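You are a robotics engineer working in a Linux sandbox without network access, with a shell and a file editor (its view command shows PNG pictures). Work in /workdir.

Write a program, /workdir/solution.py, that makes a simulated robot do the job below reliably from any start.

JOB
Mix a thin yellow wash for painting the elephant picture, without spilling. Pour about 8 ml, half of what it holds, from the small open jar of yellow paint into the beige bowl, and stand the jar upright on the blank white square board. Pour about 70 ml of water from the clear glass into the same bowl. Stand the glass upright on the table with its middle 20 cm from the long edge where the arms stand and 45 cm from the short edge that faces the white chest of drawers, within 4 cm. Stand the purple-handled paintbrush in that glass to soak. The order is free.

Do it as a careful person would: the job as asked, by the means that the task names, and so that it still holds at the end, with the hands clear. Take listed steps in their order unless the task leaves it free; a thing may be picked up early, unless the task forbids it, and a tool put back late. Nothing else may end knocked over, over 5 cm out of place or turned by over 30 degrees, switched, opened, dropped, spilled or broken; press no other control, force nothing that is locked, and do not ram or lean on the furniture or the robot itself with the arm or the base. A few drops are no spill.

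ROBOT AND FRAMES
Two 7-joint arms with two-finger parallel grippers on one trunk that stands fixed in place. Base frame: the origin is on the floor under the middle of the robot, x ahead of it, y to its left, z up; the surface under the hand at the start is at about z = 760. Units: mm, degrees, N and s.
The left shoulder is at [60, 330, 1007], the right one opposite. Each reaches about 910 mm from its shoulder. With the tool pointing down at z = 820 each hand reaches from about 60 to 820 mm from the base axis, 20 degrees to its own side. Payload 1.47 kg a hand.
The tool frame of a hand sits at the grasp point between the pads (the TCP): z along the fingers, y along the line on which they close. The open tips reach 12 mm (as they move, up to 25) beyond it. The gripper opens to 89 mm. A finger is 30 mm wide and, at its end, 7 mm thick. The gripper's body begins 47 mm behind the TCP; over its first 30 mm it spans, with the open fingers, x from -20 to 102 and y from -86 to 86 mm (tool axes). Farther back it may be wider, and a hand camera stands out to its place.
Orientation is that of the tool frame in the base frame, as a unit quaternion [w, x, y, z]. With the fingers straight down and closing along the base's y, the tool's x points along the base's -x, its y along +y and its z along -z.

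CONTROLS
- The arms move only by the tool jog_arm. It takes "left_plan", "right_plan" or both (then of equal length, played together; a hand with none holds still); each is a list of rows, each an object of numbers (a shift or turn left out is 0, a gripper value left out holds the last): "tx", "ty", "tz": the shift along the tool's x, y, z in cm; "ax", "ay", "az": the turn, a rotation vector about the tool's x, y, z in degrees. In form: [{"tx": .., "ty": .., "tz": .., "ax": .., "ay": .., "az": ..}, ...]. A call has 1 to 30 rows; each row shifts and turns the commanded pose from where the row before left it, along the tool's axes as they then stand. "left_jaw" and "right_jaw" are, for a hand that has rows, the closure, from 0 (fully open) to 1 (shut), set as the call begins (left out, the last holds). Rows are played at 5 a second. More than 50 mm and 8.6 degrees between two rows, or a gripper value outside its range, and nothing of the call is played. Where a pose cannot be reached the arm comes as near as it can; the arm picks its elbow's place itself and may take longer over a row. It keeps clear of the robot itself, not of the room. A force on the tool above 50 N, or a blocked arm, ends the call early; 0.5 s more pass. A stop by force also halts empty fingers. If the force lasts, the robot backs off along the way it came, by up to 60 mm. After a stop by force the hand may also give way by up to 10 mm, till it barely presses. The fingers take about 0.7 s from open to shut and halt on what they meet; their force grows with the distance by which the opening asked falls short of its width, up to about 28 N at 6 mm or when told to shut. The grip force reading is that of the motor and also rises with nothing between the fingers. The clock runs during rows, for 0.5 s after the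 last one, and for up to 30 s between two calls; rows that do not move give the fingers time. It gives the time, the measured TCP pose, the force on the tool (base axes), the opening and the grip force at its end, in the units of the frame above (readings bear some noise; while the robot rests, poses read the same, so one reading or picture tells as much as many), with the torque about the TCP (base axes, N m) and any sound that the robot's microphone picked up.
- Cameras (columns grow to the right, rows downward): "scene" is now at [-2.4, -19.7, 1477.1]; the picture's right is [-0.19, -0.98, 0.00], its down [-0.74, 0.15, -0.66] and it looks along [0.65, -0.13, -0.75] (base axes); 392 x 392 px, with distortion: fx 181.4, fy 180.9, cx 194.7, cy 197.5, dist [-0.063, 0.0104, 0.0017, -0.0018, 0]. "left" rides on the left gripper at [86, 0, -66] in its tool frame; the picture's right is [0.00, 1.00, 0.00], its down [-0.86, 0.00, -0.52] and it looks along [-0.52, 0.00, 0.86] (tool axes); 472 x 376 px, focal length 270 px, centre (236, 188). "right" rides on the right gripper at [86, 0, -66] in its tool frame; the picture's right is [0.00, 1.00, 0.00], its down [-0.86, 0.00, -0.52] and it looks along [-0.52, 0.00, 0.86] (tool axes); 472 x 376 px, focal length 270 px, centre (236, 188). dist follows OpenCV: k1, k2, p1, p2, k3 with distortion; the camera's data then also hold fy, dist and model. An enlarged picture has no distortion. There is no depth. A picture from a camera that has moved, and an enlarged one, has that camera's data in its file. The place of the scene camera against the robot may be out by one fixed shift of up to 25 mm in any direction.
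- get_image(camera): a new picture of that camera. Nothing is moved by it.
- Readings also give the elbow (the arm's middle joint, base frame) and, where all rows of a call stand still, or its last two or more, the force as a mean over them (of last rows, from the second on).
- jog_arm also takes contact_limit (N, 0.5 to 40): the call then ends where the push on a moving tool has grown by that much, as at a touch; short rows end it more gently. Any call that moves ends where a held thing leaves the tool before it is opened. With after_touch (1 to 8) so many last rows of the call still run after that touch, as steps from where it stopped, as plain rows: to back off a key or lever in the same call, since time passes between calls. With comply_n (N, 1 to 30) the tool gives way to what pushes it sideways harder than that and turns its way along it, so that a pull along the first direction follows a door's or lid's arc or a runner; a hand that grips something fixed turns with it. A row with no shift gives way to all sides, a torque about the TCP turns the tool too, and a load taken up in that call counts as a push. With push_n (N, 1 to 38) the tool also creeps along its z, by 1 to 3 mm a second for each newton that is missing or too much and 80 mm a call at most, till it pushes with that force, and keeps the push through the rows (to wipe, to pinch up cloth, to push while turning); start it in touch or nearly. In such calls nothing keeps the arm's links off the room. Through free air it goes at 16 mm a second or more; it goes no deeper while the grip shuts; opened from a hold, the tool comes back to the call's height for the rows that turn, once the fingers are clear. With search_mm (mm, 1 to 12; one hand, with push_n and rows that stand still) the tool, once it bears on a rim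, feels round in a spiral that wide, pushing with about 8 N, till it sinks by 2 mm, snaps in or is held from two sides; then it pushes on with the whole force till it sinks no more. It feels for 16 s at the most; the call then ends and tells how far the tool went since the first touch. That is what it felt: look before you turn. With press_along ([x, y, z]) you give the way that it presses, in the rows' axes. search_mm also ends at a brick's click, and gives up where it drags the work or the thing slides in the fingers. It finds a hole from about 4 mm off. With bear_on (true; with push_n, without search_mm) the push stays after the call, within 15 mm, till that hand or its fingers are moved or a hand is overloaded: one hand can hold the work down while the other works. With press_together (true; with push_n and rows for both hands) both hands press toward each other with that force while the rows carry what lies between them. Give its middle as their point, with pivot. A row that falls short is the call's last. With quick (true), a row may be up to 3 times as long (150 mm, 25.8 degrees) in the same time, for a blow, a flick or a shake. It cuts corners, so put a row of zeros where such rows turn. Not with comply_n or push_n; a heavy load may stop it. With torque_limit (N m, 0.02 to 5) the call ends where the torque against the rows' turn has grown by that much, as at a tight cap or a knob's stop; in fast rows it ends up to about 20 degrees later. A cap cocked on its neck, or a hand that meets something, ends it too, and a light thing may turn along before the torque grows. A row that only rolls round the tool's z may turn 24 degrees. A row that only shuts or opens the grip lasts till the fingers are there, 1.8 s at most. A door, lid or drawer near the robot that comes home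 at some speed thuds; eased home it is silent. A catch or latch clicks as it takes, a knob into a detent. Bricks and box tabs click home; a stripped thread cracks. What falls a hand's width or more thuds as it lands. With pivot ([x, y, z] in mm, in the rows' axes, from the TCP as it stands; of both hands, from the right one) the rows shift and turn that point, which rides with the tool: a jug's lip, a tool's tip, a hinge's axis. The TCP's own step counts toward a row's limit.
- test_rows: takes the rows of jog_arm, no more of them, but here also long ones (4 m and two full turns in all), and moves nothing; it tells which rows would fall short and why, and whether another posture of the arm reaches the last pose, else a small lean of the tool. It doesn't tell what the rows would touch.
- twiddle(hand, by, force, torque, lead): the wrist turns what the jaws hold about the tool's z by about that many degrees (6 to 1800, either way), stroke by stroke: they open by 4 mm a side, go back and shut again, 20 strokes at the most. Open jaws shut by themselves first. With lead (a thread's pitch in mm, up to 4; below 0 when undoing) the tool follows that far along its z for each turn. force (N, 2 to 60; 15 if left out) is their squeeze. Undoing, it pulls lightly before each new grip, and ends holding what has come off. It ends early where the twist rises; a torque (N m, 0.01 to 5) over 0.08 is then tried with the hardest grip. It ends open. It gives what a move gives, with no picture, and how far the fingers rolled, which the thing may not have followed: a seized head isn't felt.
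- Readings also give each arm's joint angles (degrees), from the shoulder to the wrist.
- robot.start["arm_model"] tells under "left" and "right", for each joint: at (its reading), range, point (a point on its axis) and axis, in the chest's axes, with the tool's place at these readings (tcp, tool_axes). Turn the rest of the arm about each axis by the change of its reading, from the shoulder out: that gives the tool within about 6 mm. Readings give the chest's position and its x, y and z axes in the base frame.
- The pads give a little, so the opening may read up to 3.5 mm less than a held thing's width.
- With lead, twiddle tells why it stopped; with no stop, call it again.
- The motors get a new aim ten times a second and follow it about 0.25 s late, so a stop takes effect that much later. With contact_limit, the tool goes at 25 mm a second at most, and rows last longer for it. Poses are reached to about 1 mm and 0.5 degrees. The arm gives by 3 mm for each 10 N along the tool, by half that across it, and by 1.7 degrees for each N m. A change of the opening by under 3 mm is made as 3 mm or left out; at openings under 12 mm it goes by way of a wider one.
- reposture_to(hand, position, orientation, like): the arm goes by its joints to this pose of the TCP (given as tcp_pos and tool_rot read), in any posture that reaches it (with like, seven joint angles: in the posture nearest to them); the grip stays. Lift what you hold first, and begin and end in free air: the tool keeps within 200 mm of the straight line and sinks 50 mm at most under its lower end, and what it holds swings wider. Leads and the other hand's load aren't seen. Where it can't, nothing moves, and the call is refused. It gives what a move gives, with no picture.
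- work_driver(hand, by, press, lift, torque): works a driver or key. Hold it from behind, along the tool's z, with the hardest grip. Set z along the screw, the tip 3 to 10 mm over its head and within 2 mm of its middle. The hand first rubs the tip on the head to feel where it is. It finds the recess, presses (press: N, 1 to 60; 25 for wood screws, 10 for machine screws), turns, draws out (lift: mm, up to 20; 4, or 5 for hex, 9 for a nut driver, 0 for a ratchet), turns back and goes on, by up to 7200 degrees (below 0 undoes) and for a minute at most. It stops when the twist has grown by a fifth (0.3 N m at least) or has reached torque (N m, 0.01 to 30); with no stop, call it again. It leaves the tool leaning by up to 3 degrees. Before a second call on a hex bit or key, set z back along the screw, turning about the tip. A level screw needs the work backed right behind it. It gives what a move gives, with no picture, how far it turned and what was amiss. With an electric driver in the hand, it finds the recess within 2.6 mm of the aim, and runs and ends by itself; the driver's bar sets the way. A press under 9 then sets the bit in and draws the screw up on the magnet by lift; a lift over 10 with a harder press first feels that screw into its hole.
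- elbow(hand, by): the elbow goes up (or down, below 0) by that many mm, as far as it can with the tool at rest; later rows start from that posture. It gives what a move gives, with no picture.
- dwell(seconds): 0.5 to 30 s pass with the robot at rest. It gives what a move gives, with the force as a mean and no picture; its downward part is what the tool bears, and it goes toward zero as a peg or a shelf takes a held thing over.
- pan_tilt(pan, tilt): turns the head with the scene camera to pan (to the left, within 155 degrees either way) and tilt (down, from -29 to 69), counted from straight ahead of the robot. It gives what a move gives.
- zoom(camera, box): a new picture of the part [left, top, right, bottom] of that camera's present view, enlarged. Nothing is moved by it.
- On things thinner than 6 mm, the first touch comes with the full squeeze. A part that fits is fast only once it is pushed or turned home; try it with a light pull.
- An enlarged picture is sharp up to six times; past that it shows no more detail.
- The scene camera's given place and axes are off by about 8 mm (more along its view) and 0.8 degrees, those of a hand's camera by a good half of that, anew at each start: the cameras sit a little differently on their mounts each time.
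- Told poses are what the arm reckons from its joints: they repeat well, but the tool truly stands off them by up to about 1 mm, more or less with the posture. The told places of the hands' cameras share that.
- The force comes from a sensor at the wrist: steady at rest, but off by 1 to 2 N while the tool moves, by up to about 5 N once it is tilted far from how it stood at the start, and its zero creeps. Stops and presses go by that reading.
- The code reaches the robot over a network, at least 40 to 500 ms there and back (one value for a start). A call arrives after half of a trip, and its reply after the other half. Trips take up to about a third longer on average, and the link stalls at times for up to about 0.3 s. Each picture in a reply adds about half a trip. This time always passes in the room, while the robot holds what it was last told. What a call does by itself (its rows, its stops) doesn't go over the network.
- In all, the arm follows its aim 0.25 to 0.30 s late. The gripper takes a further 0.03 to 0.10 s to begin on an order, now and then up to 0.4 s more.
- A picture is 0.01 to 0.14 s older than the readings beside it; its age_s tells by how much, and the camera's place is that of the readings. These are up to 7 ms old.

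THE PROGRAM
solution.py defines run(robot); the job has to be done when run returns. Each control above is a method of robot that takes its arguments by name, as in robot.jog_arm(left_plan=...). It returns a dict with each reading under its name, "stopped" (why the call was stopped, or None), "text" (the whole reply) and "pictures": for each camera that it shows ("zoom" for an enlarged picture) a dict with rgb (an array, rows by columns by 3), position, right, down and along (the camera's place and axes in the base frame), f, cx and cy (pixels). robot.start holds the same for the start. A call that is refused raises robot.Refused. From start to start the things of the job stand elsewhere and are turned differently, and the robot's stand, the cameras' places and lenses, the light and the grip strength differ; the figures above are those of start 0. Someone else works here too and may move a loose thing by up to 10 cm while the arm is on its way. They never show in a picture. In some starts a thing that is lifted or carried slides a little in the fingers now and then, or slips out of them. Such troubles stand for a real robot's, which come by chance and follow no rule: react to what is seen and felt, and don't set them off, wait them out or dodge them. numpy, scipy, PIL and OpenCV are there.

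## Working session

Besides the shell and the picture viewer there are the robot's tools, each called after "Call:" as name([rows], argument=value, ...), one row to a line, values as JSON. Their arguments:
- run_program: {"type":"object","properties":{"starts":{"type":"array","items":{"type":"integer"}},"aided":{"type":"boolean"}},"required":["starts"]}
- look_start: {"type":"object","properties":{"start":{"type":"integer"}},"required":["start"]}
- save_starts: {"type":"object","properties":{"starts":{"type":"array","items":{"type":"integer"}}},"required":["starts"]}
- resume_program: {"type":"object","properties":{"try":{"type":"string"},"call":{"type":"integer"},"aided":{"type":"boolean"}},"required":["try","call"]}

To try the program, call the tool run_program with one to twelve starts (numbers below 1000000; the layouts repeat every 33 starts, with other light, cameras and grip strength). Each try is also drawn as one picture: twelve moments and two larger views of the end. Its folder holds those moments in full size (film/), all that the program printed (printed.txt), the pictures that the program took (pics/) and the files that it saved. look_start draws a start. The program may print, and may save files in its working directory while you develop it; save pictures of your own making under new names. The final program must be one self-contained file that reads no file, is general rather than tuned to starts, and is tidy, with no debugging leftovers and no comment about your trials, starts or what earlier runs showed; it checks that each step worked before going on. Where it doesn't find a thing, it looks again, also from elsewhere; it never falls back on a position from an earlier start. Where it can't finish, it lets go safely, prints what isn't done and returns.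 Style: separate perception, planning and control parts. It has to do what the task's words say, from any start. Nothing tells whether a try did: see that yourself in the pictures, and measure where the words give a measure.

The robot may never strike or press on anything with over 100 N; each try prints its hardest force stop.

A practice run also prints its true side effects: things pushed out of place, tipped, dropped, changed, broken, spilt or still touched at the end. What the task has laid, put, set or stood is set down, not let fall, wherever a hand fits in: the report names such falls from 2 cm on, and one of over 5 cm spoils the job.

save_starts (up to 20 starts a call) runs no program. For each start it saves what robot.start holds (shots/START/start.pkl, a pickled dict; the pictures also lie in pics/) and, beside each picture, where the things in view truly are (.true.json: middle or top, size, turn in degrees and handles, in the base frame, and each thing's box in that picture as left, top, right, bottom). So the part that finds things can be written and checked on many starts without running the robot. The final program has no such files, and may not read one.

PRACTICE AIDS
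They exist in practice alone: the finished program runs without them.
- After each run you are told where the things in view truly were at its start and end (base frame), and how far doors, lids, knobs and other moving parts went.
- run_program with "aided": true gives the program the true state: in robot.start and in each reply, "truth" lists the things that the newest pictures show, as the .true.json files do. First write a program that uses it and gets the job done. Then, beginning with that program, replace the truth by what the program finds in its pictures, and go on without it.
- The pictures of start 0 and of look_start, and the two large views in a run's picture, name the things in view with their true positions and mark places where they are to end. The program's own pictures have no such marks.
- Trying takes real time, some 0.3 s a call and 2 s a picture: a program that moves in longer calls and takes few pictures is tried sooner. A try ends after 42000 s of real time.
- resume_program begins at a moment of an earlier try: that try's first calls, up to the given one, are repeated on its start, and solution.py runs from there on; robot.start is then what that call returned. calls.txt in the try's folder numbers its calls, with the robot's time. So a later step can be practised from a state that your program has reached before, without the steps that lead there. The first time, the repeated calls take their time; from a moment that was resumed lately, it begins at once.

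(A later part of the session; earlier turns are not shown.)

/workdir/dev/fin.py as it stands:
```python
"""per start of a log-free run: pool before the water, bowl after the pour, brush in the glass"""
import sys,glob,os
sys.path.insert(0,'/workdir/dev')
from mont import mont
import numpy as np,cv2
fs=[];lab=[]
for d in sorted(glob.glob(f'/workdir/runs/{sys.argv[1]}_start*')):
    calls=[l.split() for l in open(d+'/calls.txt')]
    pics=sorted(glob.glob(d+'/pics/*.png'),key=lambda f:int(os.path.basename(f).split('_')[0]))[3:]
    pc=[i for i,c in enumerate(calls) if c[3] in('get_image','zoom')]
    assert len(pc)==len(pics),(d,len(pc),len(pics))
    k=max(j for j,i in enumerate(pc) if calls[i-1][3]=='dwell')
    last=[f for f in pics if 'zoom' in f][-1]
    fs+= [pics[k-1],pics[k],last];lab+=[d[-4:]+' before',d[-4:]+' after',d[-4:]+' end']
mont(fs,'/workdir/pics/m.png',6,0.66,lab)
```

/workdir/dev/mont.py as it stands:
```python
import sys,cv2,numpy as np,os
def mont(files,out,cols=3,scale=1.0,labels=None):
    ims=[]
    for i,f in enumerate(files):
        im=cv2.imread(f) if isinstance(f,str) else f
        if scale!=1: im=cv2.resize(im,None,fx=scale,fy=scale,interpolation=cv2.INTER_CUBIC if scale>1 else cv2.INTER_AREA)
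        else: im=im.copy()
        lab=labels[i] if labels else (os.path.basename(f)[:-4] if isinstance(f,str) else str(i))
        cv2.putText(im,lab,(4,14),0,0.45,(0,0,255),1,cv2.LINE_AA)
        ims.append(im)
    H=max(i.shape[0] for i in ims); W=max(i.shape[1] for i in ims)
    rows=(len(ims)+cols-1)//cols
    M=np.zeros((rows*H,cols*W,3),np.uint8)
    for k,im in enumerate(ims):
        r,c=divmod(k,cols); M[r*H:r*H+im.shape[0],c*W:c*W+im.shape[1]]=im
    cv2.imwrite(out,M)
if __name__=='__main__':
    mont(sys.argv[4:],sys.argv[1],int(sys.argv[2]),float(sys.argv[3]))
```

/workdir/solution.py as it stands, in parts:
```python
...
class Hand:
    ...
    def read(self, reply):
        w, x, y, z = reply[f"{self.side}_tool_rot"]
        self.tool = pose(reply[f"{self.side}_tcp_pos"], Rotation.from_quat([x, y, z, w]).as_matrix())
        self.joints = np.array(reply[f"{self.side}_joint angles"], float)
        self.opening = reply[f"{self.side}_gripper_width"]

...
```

Call:
run_program(starts=[2040,2041,2042,2043,2044,2045], aided=false)

```text
start 2040: the program ran to its end; ended at 480 s after 199 calls; force stops 0; side effects: none; picture: runs/035_start2040/film.png
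truly, at the start (base frame, mm): paint jar middle [715.0, 19.0, 779.0], turned -40.0 degrees; bead bowl middle [384.0, 138.0, 781.0], turned -22.0 degrees; blank board middle [391.0, 343.0, 762.0], turned 51.0 degrees; rinsing glass middle [776.0, -88.0, 803.0], turned 179.0 degrees; craft table top top [620.0, 100.0, 760.0], turned -90.0 degrees; flat paintbrush middle [568.0, -4.0, 767.0], turned 45.0 degrees; marker cap middle [593.0, 235.0, 766.0], turned 75.0 degrees; elephant picture middle [631.0, 79.0, 762.0], turned -107.0 degrees; eraser middle [520.0, -200.0, 766.0], turned -65.0 degrees; tape roll middle [530.0, -87.0, 763.0], turned 96.0 degrees; marker pen middle [644.0, 222.0, 766.0], turned 75.0 degrees; paint jar lid middle [672.0, 123.0, 770.0], turned -90.0 degrees; stick-on mirror middle [541.0, 375.0, 762.0], turned -90.0 degrees
truly, at the end (base frame, mm): paint jar middle [391.0, 343.0, 784.0], turned -55.0 degrees; bead bowl middle [384.0, 138.0, 781.0], turned -22.0 degrees; blank board middle [391.0, 343.0, 762.0], turned 51.0 degrees; rinsing glass middle [410.0, -199.0, 803.0], turned -134.0 degrees; craft table top top [620.0, 100.0, 760.0], turned -90.0 degrees; flat paintbrush middle [389.0, -219.0, 845.0], turned 40.0 degrees
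truly, parts that move: dryer switch slides from 0 (shut) to 16 (open) mm: -0 at the start, -0 to -0 on the way, -0 at the end; glue pump slides from 0 (shut) to 13 (open) mm: -0 at the start, -0 to -0 on the way, -0 at the end; shavings drawer slides from 0 (shut) to 52 (open) mm: -0 at the start, -0 to -0 on the way, -0 at the end
Poured about 8.0 ml of paint and 72 ml of water.
All steps are seen to be done.

start 2041: the program ran to its end; ended at 511 s after 212 calls; force stops 0; side effects: none; picture: runs/035_start2041/film.png
truly, at the start (base frame, mm): paint jar middle [639.0, 303.0, 779.0], turned 135.0 degrees; bead bowl middle [343.0, -66.0, 781.0], turned -8.0 degrees; blank board middle [437.0, 239.0, 762.0], turned 19.0 degrees; rinsing glass middle [799.0, -130.0, 803.0], turned 38.0 degrees; craft table top top [620.0, 100.0, 760.0], turned -90.0 degrees; flat paintbrush middle [568.0, -3.0, 767.0], turned 45.0 degrees; marker cap middle [593.0, 235.0, 766.0], turned 75.0 degrees; stick-on mirror middle [541.0, 376.0, 762.0], turned -90.0 degrees; stick-on mirror middle [568.0, 381.0, 762.0], turned -90.0 degrees; backing card middle [550.0, 400.0, 760.0], turned -78.0 degrees; eraser middle [520.0, -200.0, 766.0], turned -65.0 degrees; stick-on mirror middle [532.0, 419.0, 762.0], turned -90.0 degrees; marker pen middle [644.0, 222.0, 766.0], turned 75.0 degrees; stick-on mirror middle [559.0, 424.0, 762.0], turned -90.0 degrees; tape roll middle [530.0, -87.0, 763.0], turned 96.0 degrees; elephant picture middle [631.0, 79.0, 762.0], turned -107.0 degrees
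truly, at the end (base frame, mm): paint jar middle [434.0, 239.0, 784.0], turned 155.0 degrees; bead bowl middle [343.0, -66.0, 781.0], turned -8.0 degrees; blank board middle [437.0, 239.0, 762.0], turned 19.0 degrees; rinsing glass middle [411.0, -199.0, 803.0], turned 122.0 degrees; craft table top top [620.0, 100.0, 760.0], turned -90.0 degrees; flat paintbrush middle [390.0, -219.0, 845.0], turned 40.0 degrees
truly, parts that move: dryer switch slides from 0 (shut) to 16 (open) mm: -0 at the start, -0 to -0 on the way, -0 at the end; glue pump slides from 0 (shut) to 13 (open) mm: -0 at the start, -0 to -0 on the way, -0 at the end; shavings drawer slides from 0 (shut) to 52 (open) mm: -0 at the start, -0 to -0 on the way, -0 at the end
Poured about 7.4 ml of paint and 74 ml of water.
All steps are seen to be done.

start 2042: the program ran to its end; ended at 429 s after 208 calls; force stops 0; side effects: none; picture: runs/035_start2042/film.png
truly, at the start (base frame, mm): paint jar middle [870.0, 21.0, 779.0], turned 36.0 degrees; bead bowl middle [348.0, 90.0, 781.0], turned -161.0 degrees; blank board middle [333.0, 325.0, 762.0], turned -163.0 degrees; rinsing glass middle [779.0, -205.0, 803.0], turned 82.0 degrees; craft table top top [620.0, 50.0, 760.0], turned -90.0 degrees; flat paintbrush middle [568.0, -54.0, 767.0], turned 45.0 degrees; eraser middle [520.0, -250.0, 766.0], turned -65.0 degrees; tape roll middle [530.0, -137.0, 763.0], turned 96.0 degrees; pencil middle [634.0, -142.0, 763.0], turned -14.0 degrees; mixing cup middle [650.0, -195.0, 776.0], turned -90.0 degrees; marker cap middle [593.0, 185.0, 766.0], turned 75.0 degrees; elephant picture middle [631.0, 29.0, 762.0], turned -107.0 degrees; marker pen middle [644.0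, 172.0, 766.0], turned 75.0 degrees; stick-on mirror middle [541.0, 325.0, 762.0], turned -90.0 degrees; paint jar lid middle [672.0, 73.0, 770.0], turned -90.0 degrees; craft dryer middle [669.0, -383.0, 783.0], turned 160.0 degrees
truly, at the end (base frame, mm): paint jar middle [333.0, 326.0, 784.0], turned -52.0 degrees; bead bowl middle [348.0, 90.0, 781.0], turned -161.0 degrees; blank board middle [333.0, 325.0, 762.0], turned -163.0 degrees; rinsing glass middle [410.0, -252.0, 803.0], turned 128.0 degrees; craft table top top [620.0, 50.0, 760.0], turned -90.0 degrees; flat paintbrush middle [397.0, -277.0, 845.0], turned 60.0 degrees; crumpled paper middle [529.0, -640.0, 783.0], turned -90.0 degrees
truly, parts that move: glue pump slides from 0 (shut) to 13 (open) mm: -0 at the start, -0 to -0 on the way, -0 at the end; dryer switch slides from 0 (shut) to 16 (open) mm: -0 at the start, -0 to -0 on the way, -0 at the end; shavings drawer slides from 0 (shut) to 52 (open) mm: -0 at the start, -0 to -0 on the way, -0 at the end
Poured about 7.9 ml of paint and 71 ml of water.
All steps are seen to be done.

start 2043: the program ran to its end; ended at 429 s after 199 calls; force stops 0; side effects: none; picture: runs/035_start2043/film.png
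truly, at the start (base frame, mm): paint jar middle [783.0, 14.0, 779.0], turned -4.0 degrees; bead bowl middle [466.0, 5.0, 781.0], turned -94.0 degrees; blank board middle [410.0, 481.0, 762.0], turned 20.0 degrees; rinsing glass middle [878.0, -111.0, 803.0], turned 83.0 degrees; craft table top top [720.0, 150.0, 760.0], turned -90.0 degrees; flat paintbrush middle [496.0, 190.0, 763.0], turned -9.0 degrees
truly, at the end (base frame, mm): paint jar middle [411.0, 482.0, 784.0], turned -8.0 degrees; bead bowl middle [466.0, 5.0, 781.0], turned -94.0 degrees; blank board middle [410.0, 481.0, 762.0], turned 20.0 degrees; rinsing glass middle [511.0, -148.0, 803.0], turned 137.0 degrees; craft table top top [720.0, 150.0, 760.0], turned -90.0 degrees; flat paintbrush middle [498.0, -123.0, 845.0], turned -60.0 degrees
truly, parts that move: dryer switch slides from 0 (shut) to 16 (open) mm: -0 at the start, -0 to -0 on the way, -0 at the end; shavings drawer slides from 0 (shut) to 52 (open) mm: -0 at the start, -0 to -0 on the way, -0 at the end; glue pump slides from 0 (shut) to 13 (open) mm: -0 at the start, -0 to -0 on the way, -0 at the end
Poured about 7.6 ml of paint and 72 ml of water.
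All steps are seen to be done.

start 2044: the program ran to its end; ended at 450 s after 204 calls; force stops 0; side effects: none; picture: runs/035_start2044/film.png
truly, at the start (base frame, mm): paint jar middle [478.0, 237.0, 779.0], turned 74.0 degrees; bead bowl middle [353.0, 33.0, 781.0], turned 36.0 degrees; blank board middle [393.0, 403.0, 762.0], turned -28.0 degrees; rinsing glass middle [827.0, -129.0, 803.0], turned 113.0 degrees; craft table top top [670.0, 100.0, 760.0], turned -90.0 degrees; flat paintbrush middle [634.0, 280.0, 763.0], turned -6.0 degrees; marker cap middle [643.0, 235.0, 766.0], turned 75.0 degrees; stick-on mirror middle [591.0, 375.0, 762.0], turned -90.0 degrees; stick-on mirror middle [618.0, 381.0, 762.0], turned -90.0 degrees; backing card middle [600.0, 400.0, 760.0], turned -78.0 degrees; marker pen middle [694.0, 222.0, 766.0], turned 75.0 degrees; stick-on mirror middle [582.0, 418.0, 762.0], turned -90.0 degrees; elephant picture middle [681.0, 79.0, 762.0], turned -107.0 degrees; stick-on mirror middle [609.0, 424.0, 762.0], turned -90.0 degrees; paint jar lid middle [722.0, 123.0, 770.0], turned -90.0 degrees; tape roll middle [580.0, -87.0, 763.0], turned 96.0 degrees
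truly, at the end (base frame, mm): paint jar middle [395.0, 406.0, 784.0], turned 73.0 degrees; bead bowl middle [353.0, 33.0, 781.0], turned 36.0 degrees; blank board middle [393.0, 403.0, 762.0], turned -28.0 degrees; rinsing glass middle [462.0, -203.0, 803.0], turned 141.0 degrees; craft table top top [670.0, 100.0, 760.0], turned -90.0 degrees; flat paintbrush middle [449.0, -228.0, 845.0], turned 60.0 degrees
truly, parts that move: glue pump slides from 0 (shut) to 13 (open) mm: -0 at the start, -0 to -0 on the way, -0 at the end; dryer switch slides from 0 (shut) to 16 (open) mm: -0 at the start, -0 to -0 on the way, -0 at the end; shavings drawer slides from 0 (shut) to 52 (open) mm: -0 at the start, -0 to -0 on the way, -0 at the end
Poured about 8.2 ml of paint and 72 ml of water.
All steps are seen to be done.

start 2045: the program ran to its end; ended at 478 s after 199 calls; force stops 0; side effects: none; picture: runs/035_start2045/film.png
truly, at the start (base frame, mm): paint jar middle [516.0, 52.0, 779.0], turned 105.0 degrees; bead bowl middle [291.0, -190.0, 781.0], turned -95.0 degrees; blank board middle [360.0, 228.0, 762.0], turned 123.0 degrees; rinsing glass middle [755.0, -352.0, 803.0], turned 115.0 degrees; craft table top top [620.0, -50.0, 760.0], turned -90.0 degrees; flat paintbrush middle [369.0, -76.0, 763.0], turned -10.0 degrees; eraser middle [520.0, -350.0, 766.0], turned -65.0 degrees; tape roll middle [530.0, -237.0, 763.0], turned 96.0 degrees
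truly, at the end (base frame, mm): paint jar middle [361.0, 230.0, 784.0], turned 136.0 degrees; bead bowl middle [291.0, -190.0, 781.0], turned -95.0 degrees; blank board middle [360.0, 228.0, 762.0], turned 123.0 degrees; rinsing glass middle [412.0, -345.0, 803.0], turned 137.0 degrees; craft table top top [620.0, -50.0, 760.0], turned -90.0 degrees; flat paintbrush middle [398.0, -370.0, 845.0], turned 60.0 degrees; crumpled paper middle [529.0, -740.0, 783.0], turned -90.0 degrees
truly, parts that move: painting turntable turns from 0 (shut) to 360 (open) degrees: 0 at the start, 0 to 0 on the way, 0 at the end; glue pump slides from 0 (shut) to 13 (open) mm: -0 at the start, -0 to -0 on the way, -0 at the end; dryer switch slides from 0 (shut) to 16 (open) mm: -0 at the start, -0 to -0 on the way, -0 at the end; shavings drawer slides from 0 (shut) to 52 (open) mm: -0 at the start, -0 to -0 on the way, -0 at the end
Poured about 7.6 ml of paint and 72 ml of water.
All steps are seen to be done.
```

Call:
run_program(starts=[2046,2059,2061,2062,2064,2067], aided=false)

```text
start 2046: the program ran to its end; ended at 430 s after 196 calls; force stops 0; side effects: none; picture: runs/036_start2046/film.png
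truly, at the start (base frame, mm): paint jar middle [664.0, 386.0, 779.0], turned 1.0 degrees; bead bowl middle [291.0, 10.0, 781.0], turned 151.0 degrees; blank board middle [431.0, 263.0, 762.0], turned 155.0 degrees; rinsing glass middle [765.0, -136.0, 803.0], turned 117.0 degrees; craft table top top [620.0, 150.0, 760.0], turned -90.0 degrees; flat paintbrush middle [568.0, 46.0, 767.0], turned 45.0 degrees; eraser middle [520.0, -150.0, 766.0], turned -65.0 degrees; tape roll middle [530.0, -37.0, 763.0], turned 96.0 degrees; marker cap middle [593.0, 285.0, 766.0], turned 75.0 degrees; stick-on mirror middle [541.0, 425.0, 762.0], turned -90.0 degrees; mixing cup middle [650.0, -95.0, 776.0], turned -90.0 degrees; stick-on mirror middle [568.0, 431.0, 762.0], turned -90.0 degrees; marker pen middle [644.0, 272.0, 766.0], turned 75.0 degrees; pencil middle [634.0, -42.0, 763.0], turned -14.0 degrees; backing card middle [550.0, 450.0, 760.0], turned -78.0 degrees; stick-on mirror middle [532.0, 469.0, 762.0], turned -90.0 degrees
truly, at the end (base frame, mm): paint jar middle [428.0, 265.0, 784.0], turned -58.0 degrees; bead bowl middle [291.0, 10.0, 781.0], turned 151.0 degrees; blank board middle [431.0, 263.0, 762.0], turned 155.0 degrees; rinsing glass middle [410.0, -148.0, 803.0], turned 147.0 degrees; craft table top top [620.0, 150.0, 760.0], turned -90.0 degrees; flat paintbrush middle [388.0, -166.0, 845.0], turned 40.0 degrees
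truly, parts that move: dryer switch slides from 0 (shut) to 16 (open) mm: -0 at the start, -0 to -0 on the way, -0 at the end; glue pump slides from 0 (shut) to 13 (open) mm: -0 at the start, -0 to -0 on the way, -0 at the end; shavings drawer slides from 0 (shut) to 52 (open) mm: -0 at the start, -0 to -0 on the way, -0 at the end
Poured about 8.3 ml of paint and 72 ml of water.
All steps are seen to be done.

start 2059: the program ran to its end; ended at 550 s after 232 calls; force stops 0; side effects: none; picture: runs/036_start2059/film.png
truly, at the start (base frame, mm): paint jar middle [658.0, 123.0, 779.0], turned -118.0 degrees; bead bowl middle [420.0, -30.0, 781.0], turned -90.0 degrees; blank board middle [390.0, 200.0, 762.0], turned -90.0 degrees; rinsing glass middle [750.0, -205.0, 803.0], turned -90.0 degrees; craft table top top [620.0, 50.0, 760.0], turned -90.0 degrees; flat paintbrush middle [568.0, -54.0, 767.0], turned 45.0 degrees; eraser middle [520.0, -250.0, 766.0], turned -65.0 degrees; tape roll middle [530.0, -137.0, 763.0], turned 96.0 degrees; marker cap middle [542.0, 734.0, 766.0], turned 85.0 degrees; marker cap middle [532.0, 760.0, 766.0], turned 92.0 degrees; stick-on mirror middle [532.0, 369.0, 762.0], turned -90.0 degrees; mixing cup middle [650.0, -195.0, 776.0], turned -90.0 degrees; stick-on mirror middle [559.0, 374.0, 762.0], turned -90.0 degrees; pencil middle [634.0, -142.0, 763.0], turned -14.0 degrees; blue marker pen middle [595.0, 730.0, 766.0], turned 85.0 degrees; dryer switch middle [676.0, -385.0, 810.0], slid to -0.0 (shut 0.0, open 16.0)
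truly, at the end (base frame, mm): paint jar middle [391.0, 199.0, 784.0], turned -100.0 degrees; bead bowl middle [420.0, -30.0, 781.0], turned -90.0 degrees; blank board middle [390.0, 200.0, 762.0], turned -90.0 degrees; rinsing glass middle [410.0, -250.0, 803.0], turned -15.0 degrees; craft table top top [620.0, 50.0, 760.0], turned -90.0 degrees; flat paintbrush middle [397.0, -275.0, 845.0], turned 61.0 degrees
truly, parts that move: dryer switch slides from 0 (shut) to 16 (open) mm: -0 at the start, -0 to -0 on the way, -0 at the end; glue pump slides from 0 (shut) to 13 (open) mm: -0 at the start, -0 to -0 on the way, -0 at the end; shavings drawer slides from 0 (shut) to 52 (open) mm: -0 at the start, -0 to -0 on the way, -0 at the end
Poured about 7.7 ml of paint and 73 ml of water.
All steps are seen to be done.

start 2061: the program ran to its end; ended at 486 s after 208 calls; force stops 0; side effects: none; picture: runs/036_start2061/film.png
truly, at the start (base frame, mm): paint jar middle [539.0, 101.0, 779.0], turned 65.0 degrees; bead bowl middle [287.0, -136.0, 781.0], turned -165.0 degrees; blank board middle [367.0, 322.0, 762.0], turned -106.0 degrees; rinsing glass middle [750.0, -205.0, 803.0], turned -90.0 degrees; craft table top top [620.0, 50.0, 760.0], turned -90.0 degrees; flat paintbrush middle [568.0, -54.0, 767.0], turned 45.0 degrees; marker cap middle [593.0, 185.0, 766.0], turned 75.0 degrees; elephant picture middle [631.0, 29.0, 762.0], turned -107.0 degrees; stick-on mirror middle [541.0, 325.0, 762.0], turned -90.0 degrees; marker pen middle [644.0, 172.0, 766.0], turned 75.0 degrees; tape roll middle [530.0, -137.0, 763.0], turned 96.0 degrees; paint jar lid middle [672.0, 73.0, 770.0], turned -90.0 degrees; eraser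 middle [520.0, -250.0, 766.0], turned -65.0 degrees; stick-on mirror middle [568.0, 331.0, 762.0], turned -90.0 degrees; backing card middle [550.0, 350.0, 760.0], turned -78.0 degrees; stick-on mirror middle [532.0, 369.0, 762.0], turned -90.0 degrees
truly, at the end (base frame, mm): paint jar middle [365.0, 324.0, 784.0], turned 123.0 degrees; bead bowl middle [287.0, -136.0, 781.0], turned -165.0 degrees; blank board middle [367.0, 322.0, 762.0], turned -106.0 degrees; rinsing glass middle [409.0, -250.0, 803.0], turned -41.0 degrees; craft table top top [620.0, 50.0, 760.0], turned -90.0 degrees; flat paintbrush middle [395.0, -275.0, 845.0], turned 59.0 degrees; crumpled paper middle [529.0, -640.0, 783.0], turned -90.0 degrees
truly, parts that move: glue pump slides from 0 (shut) to 13 (open) mm: -0 at the start, -0 to -0 on the way, -0 at the end; dryer switch slides from 0 (shut) to 16 (open) mm: -0 at the start, -0 to -0 on the way, -0 at the end; shavings drawer slides from 0 (shut) to 52 (open) mm: -0 at the start, -0 to -0 on the way, -0 at the end
Poured about 7.6 ml of paint and 76 ml of water.
All steps are seen to be done.

start 2062: the program ran to its end; ended at 454 s after 192 calls; force stops 0; side effects: none; picture: runs/036_start2062/film.png
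truly, at the start (base frame, mm): paint jar middle [520.0, 163.0, 779.0], turned 40.0 degrees; bead bowl middle [295.0, 43.0, 781.0], turned -56.0 degrees; blank board middle [417.0, 319.0, 762.0], turned -100.0 degrees; rinsing glass middle [754.0, -182.0, 803.0], turned -138.0 degrees; craft table top top [620.0, 100.0, 760.0], turned -90.0 degrees; flat paintbrush middle [440.0, 91.0, 763.0], turned -79.0 degrees; marker cap middle [593.0, 235.0, 766.0], turned 75.0 degrees; stick-on mirror middle [541.0, 375.0, 762.0], turned -90.0 degrees; marker pen middle [644.0, 222.0, 766.0], turned 75.0 degrees; stick-on mirror middle [568.0, 381.0, 762.0], turned -90.0 degrees; tape roll middle [530.0, -87.0, 763.0], turned 96.0 degrees; eraser middle [520.0, -200.0, 766.0], turned -65.0 degrees; backing card middle [550.0, 400.0, 760.0], turned -78.0 degrees; elephant picture middle [631.0, 79.0, 762.0], turned -107.0 degrees; stick-on mirror middle [532.0, 419.0, 762.0], turned -90.0 degrees; paint jar lid middle [672.0, 123.0, 770.0], turned -90.0 degrees
truly, at the end (base frame, mm): paint jar middle [413.0, 319.0, 784.0], turned 57.0 degrees; bead bowl middle [295.0, 43.0, 781.0], turned -56.0 degrees; blank board middle [417.0, 319.0, 762.0], turned -100.0 degrees; rinsing glass middle [410.0, -202.0, 803.0], turned -112.0 degrees; craft table top top [620.0, 100.0, 760.0], turned -90.0 degrees; flat paintbrush middle [389.0, -221.0, 845.0], turned 41.0 degrees
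truly, parts that move: dryer switch slides from 0 (shut) to 16 (open) mm: -0 at the start, -0 to -0 on the way, -0 at the end; glue pump slides from 0 (shut) to 13 (open) mm: -0 at the start, -0 to -0 on the way, -0 at the end; shavings drawer slides from 0 (shut) to 52 (open) mm: -0 at the start, -0 to -0 on the way, -0 at the end
Poured about 7.6 ml of paint and 73 ml of water.
All steps are seen to be done.

start 2064: the program ran to its end; ended at 423 s after 198 calls; force stops 0; side effects: none; picture: runs/036_start2064/film.png
truly, at the start (base frame, mm): paint jar middle [578.0, 153.0, 779.0], turned 37.0 degrees; bead bowl middle [359.0, -3.0, 781.0], turned 176.0 degrees; blank board middle [423.0, 343.0, 762.0], turned -64.0 degrees; rinsing glass middle [876.0, -282.0, 808.0], turned 177.0 degrees; craft table top top [670.0, 50.0, 760.0], turned -90.0 degrees; flat paintbrush middle [618.0, -54.0, 767.0], turned 45.0 degrees; eraser middle [570.0, -250.0, 766.0], turned -65.0 degrees; tape roll middle [580.0, -137.0, 763.0], turned 96.0 degrees; marker cap middle [592.0, 734.0, 766.0], turned 85.0 degrees; marker cap middle [582.0, 760.0, 766.0], turned 92.0 degrees; pencil middle [684.0, -142.0, 763.0], turned -14.0 degrees; mixing cup middle [700.0, -195.0, 776.0], turned -90.0 degrees; stick-on mirror middle [582.0, 368.0, 762.0], turned -90.0 degrees; stick-on mirror middle [609.0, 374.0, 762.0], turned -90.0 degrees; blue marker pen middle [645.0, 730.0, 766.0], turned 85.0 degrees; backing card middle [600.0, 350.0, 760.0], turned -78.0 degrees
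truly, at the end (base frame, mm): paint jar middle [423.0, 343.0, 784.0], turned 28.0 degrees; bead bowl middle [359.0, -3.0, 781.0], turned 176.0 degrees; blank board middle [423.0, 343.0, 762.0], turned -64.0 degrees; rinsing glass middle [461.0, -252.0, 803.0], turned -118.0 degrees; craft table top top [670.0, 50.0, 760.0], turned -90.0 degrees; flat paintbrush middle [449.0, -227.0, 845.0], turned -60.0 degrees
truly, parts that move: glue pump slides from 0 (shut) to 13 (open) mm: -0 at the start, -0 to -0 on the way, -0 at the end; dryer switch slides from 0 (shut) to 16 (open) mm: 0 at the start, 0 to 0 on the way, 0 at the end; shavings drawer slides from 0 (shut) to 52 (open) mm: -0 at the start, -0 to -0 on the way, -0 at the end
Poured about 8.6 ml of paint and 74 ml of water.
All steps are seen to be done.

start 2067: the program ran to its end; ended at 429 s after 200 calls; force stops 0; side effects: none; picture: runs/036_start2067/film.png
truly, at the start (base frame, mm): paint jar middle [739.0, 169.0, 779.0], turned 44.0 degrees; bead bowl middle [422.0, -158.0, 781.0], turned 72.0 degrees; blank board middle [455.0, 34.0, 762.0], turned 172.0 degrees; rinsing glass middle [820.0, -354.0, 803.0], turned -19.0 degrees; craft table top top [670.0, -50.0, 760.0], turned -90.0 degrees; flat paintbrush middle [618.0, -153.0, 767.0], turned 45.0 degrees; eraser middle [570.0, -350.0, 766.0], turned -65.0 degrees; tape roll middle [580.0, -237.0, 763.0], turned 96.0 degrees; marker cap middle [592.0, 634.0, 766.0], turned 85.0 degrees; marker cap middle [582.0, 660.0, 766.0], turned 92.0 degrees; mixing cup middle [700.0, -295.0, 776.0], turned -90.0 degrees; pencil middle [684.0, -242.0, 763.0], turned -14.0 degrees; blue marker pen middle [645.0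, 630.0, 766.0], turned 85.0 degrees
truly, at the end (base frame, mm): paint jar middle [456.0, 34.0, 784.0], turned 109.0 degrees; bead bowl middle [422.0, -158.0, 781.0], turned 72.0 degrees; blank board middle [455.0, 34.0, 762.0], turned 172.0 degrees; rinsing glass middle [462.0, -348.0, 803.0], turned 9.0 degrees; craft table top top [670.0, -50.0, 760.0], turned -90.0 degrees; flat paintbrush middle [464.0, -319.0, 845.0], turned -98.0 degrees
truly, parts that move: painting turntable turns from 0 (shut) to 360 (open) degrees: 0 at the start, 0 to 0 on the way, 0 at the end; glue pump slides from 0 (shut) to 13 (open) mm: -0 at the start, -0 to -0 on the way, -0 at the end; dryer switch slides from 0 (shut) to 16 (open) mm: -0 at the start, -0 to -0 on the way, -0 at the end; shavings drawer slides from 0 (shut) to 52 (open) mm: -0 at the start, -0 to -0 on the way, -0 at the end
Poured about 8.2 ml of paint and 72 ml of water.
All steps are seen to be done.
```

```bash
cd /workdir; python3 dev/fin.py "03[56]"; for d in runs/03[2356]_start*; do echo -n "${d##*start}: calls $(wc -l < $d/calls.txt) dwell $(grep -c dwell $d/calls.txt) test $(grep -c test_rows $d/calls.txt) zoom $(grep -c zoom $d/calls.txt) img $(grep -c get_image $d/calls.txt) mishaps $(grep -c Mishap $d/printed.txt); "; done; echo; cmp solution.py dev/sol_v2.py && cmp solution.py runs/036_start2067/solution.py && echo "final = tried"; grep -nE "open\(|truth|pickle|DEV|TODO|start [0-9]|run [0-9]" solution.py; grep -n "print(" solution.py
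```

```text
2014: calls 194 dwell 3 test 7 zoom 16 img 41 mishaps 0; 2015: calls 196 dwell 3 test 7 zoom 16 img 41 mishaps 0; 2016: calls 207 dwell 3 test 7 zoom 16 img 41 mishaps 0; 2017: calls 191 dwell 3 test 7 zoom 16 img 41 mishaps 0; 2018: calls 196 dwell 3 test 7 zoom 16 img 41 mishaps 0; 2019: calls 193 dwell 3 test 7 zoom 16 img 41 mishaps 0; 2020: calls 195 dwell 3 test 7 zoom 16 img 41 mishaps 0; 2021: calls 202 dwell 3 test 7 zoom 16 img 41 mishaps 0; 2022: calls 225 dwell 3 test 9 zoom 18 img 42 mishaps 0; 2023: calls 197 dwell 3 test 7 zoom 16 img 41 mishaps 0; 2025: calls 205 dwell 3 test 7 zoom 17 img 44 mishaps 0; 2027: calls 203 dwell 3 test 7 zoom 16 img 41 mishaps 0; 2030: calls 198 dwell 3 test 7 zoom 16 img 41 mishaps 0; 2032: calls 204 dwell 3 test 7 zoom 16 img 41 mishaps 0; 2033: calls 201 dwell 3 test 7 zoom 16 img 41 mishaps 0; 2035: calls 203 dwell 3 test 7 zoom 16 img 41 mishaps 0; 2036: calls 200 dwell 3 test 7 zoom 16 img 41 mishaps 0; 2037: calls 203 dwell 3 test 7 zoom 16 img 41 mishaps 0; 2038: calls 193 dwell 3 test 7 zoom 16 img 41 mishaps 0; 2039: calls 200 dwell 3 test 7 zoom 16 img 41 mishaps 0; 2040: calls 199 dwell 3 test 7 zoom 16 img 41 mishaps 0; 2041: calls 212 dwell 4 test 8 zoom 16 img 45 mishaps 0; 2042: calls 208 dwell 3 test 7 zoom 17 img 44 mishaps 0; 2043: calls 199 dwell 3 test 7 zoom 16 img 41 mishaps 0; 2044: calls 203 dwell 3 test 8 zoom 16 img 41 mishaps 0; 2045: calls 199 dwell 3 test 7 zoom 16 img 41 mishaps 0; 2046: calls 196 dwell 3 test 7 zoom 16 img 41 mishaps 0; 2059: calls 232 dwell 3 test 10 zoom 19 img 44 mishaps 0; 2061: calls 208 dwell 3 test 7 zoom 16 img 41 mishaps 0; 2062: calls 192 dwell 3 test 7 zoom 16 img 41 mishaps 0; 2064: calls 198 dwell 3 test 7 zoom 16 img 41 mishaps 0; 2067: calls 200 dwell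 3 test 7 zoom 16 img 41 mishaps 0; 
final = tried
1850:        print(f"Mishap: {trouble}.")
1893:    print(f"Poured about {job.paint:.1f} ml of paint and {job.water:.0f} ml of water.")
1894:    print("Not done: " + "; ".join(undone) + "." if undone else "All steps are seen to be done.")
```

View /workdir/pics/m.png

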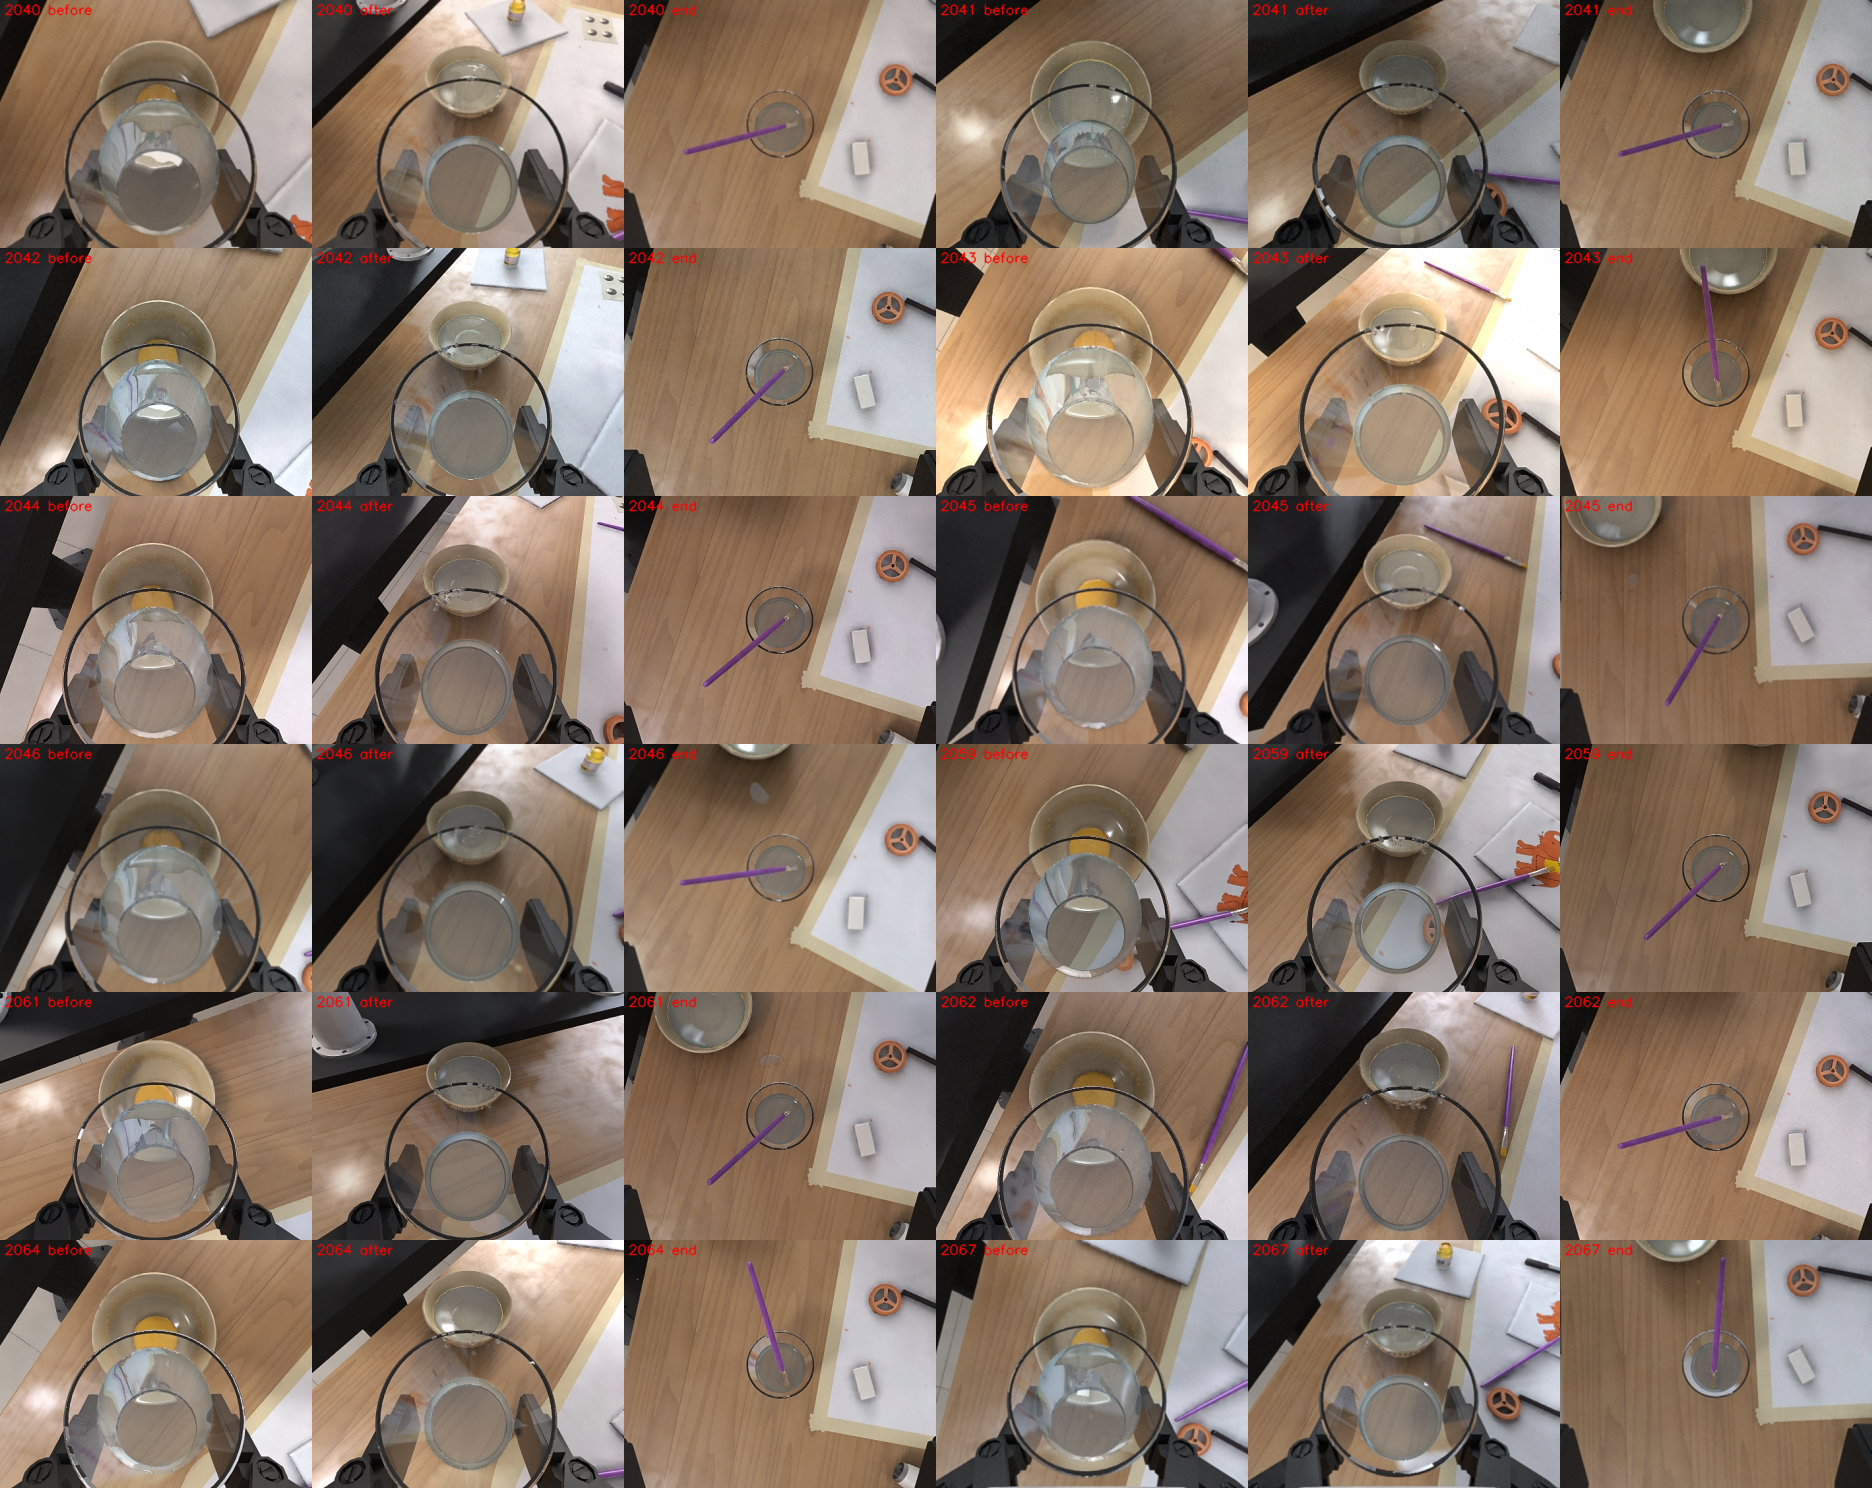

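```bash
cd /workdir && cmp solution.py dev/sol_v2.py && echo same && wc -l solution.py && python3 -c "import ast;ast.parse(open('solution.py').read());print('parses')" && grep -nE "open\(|truth|pickle|imwrite|imread|np\.load|np\.save" solution.py | head; ls
```

```text
same
1894 solution.py
parses
dev
pics
runs
shots
solution.py
start0
```

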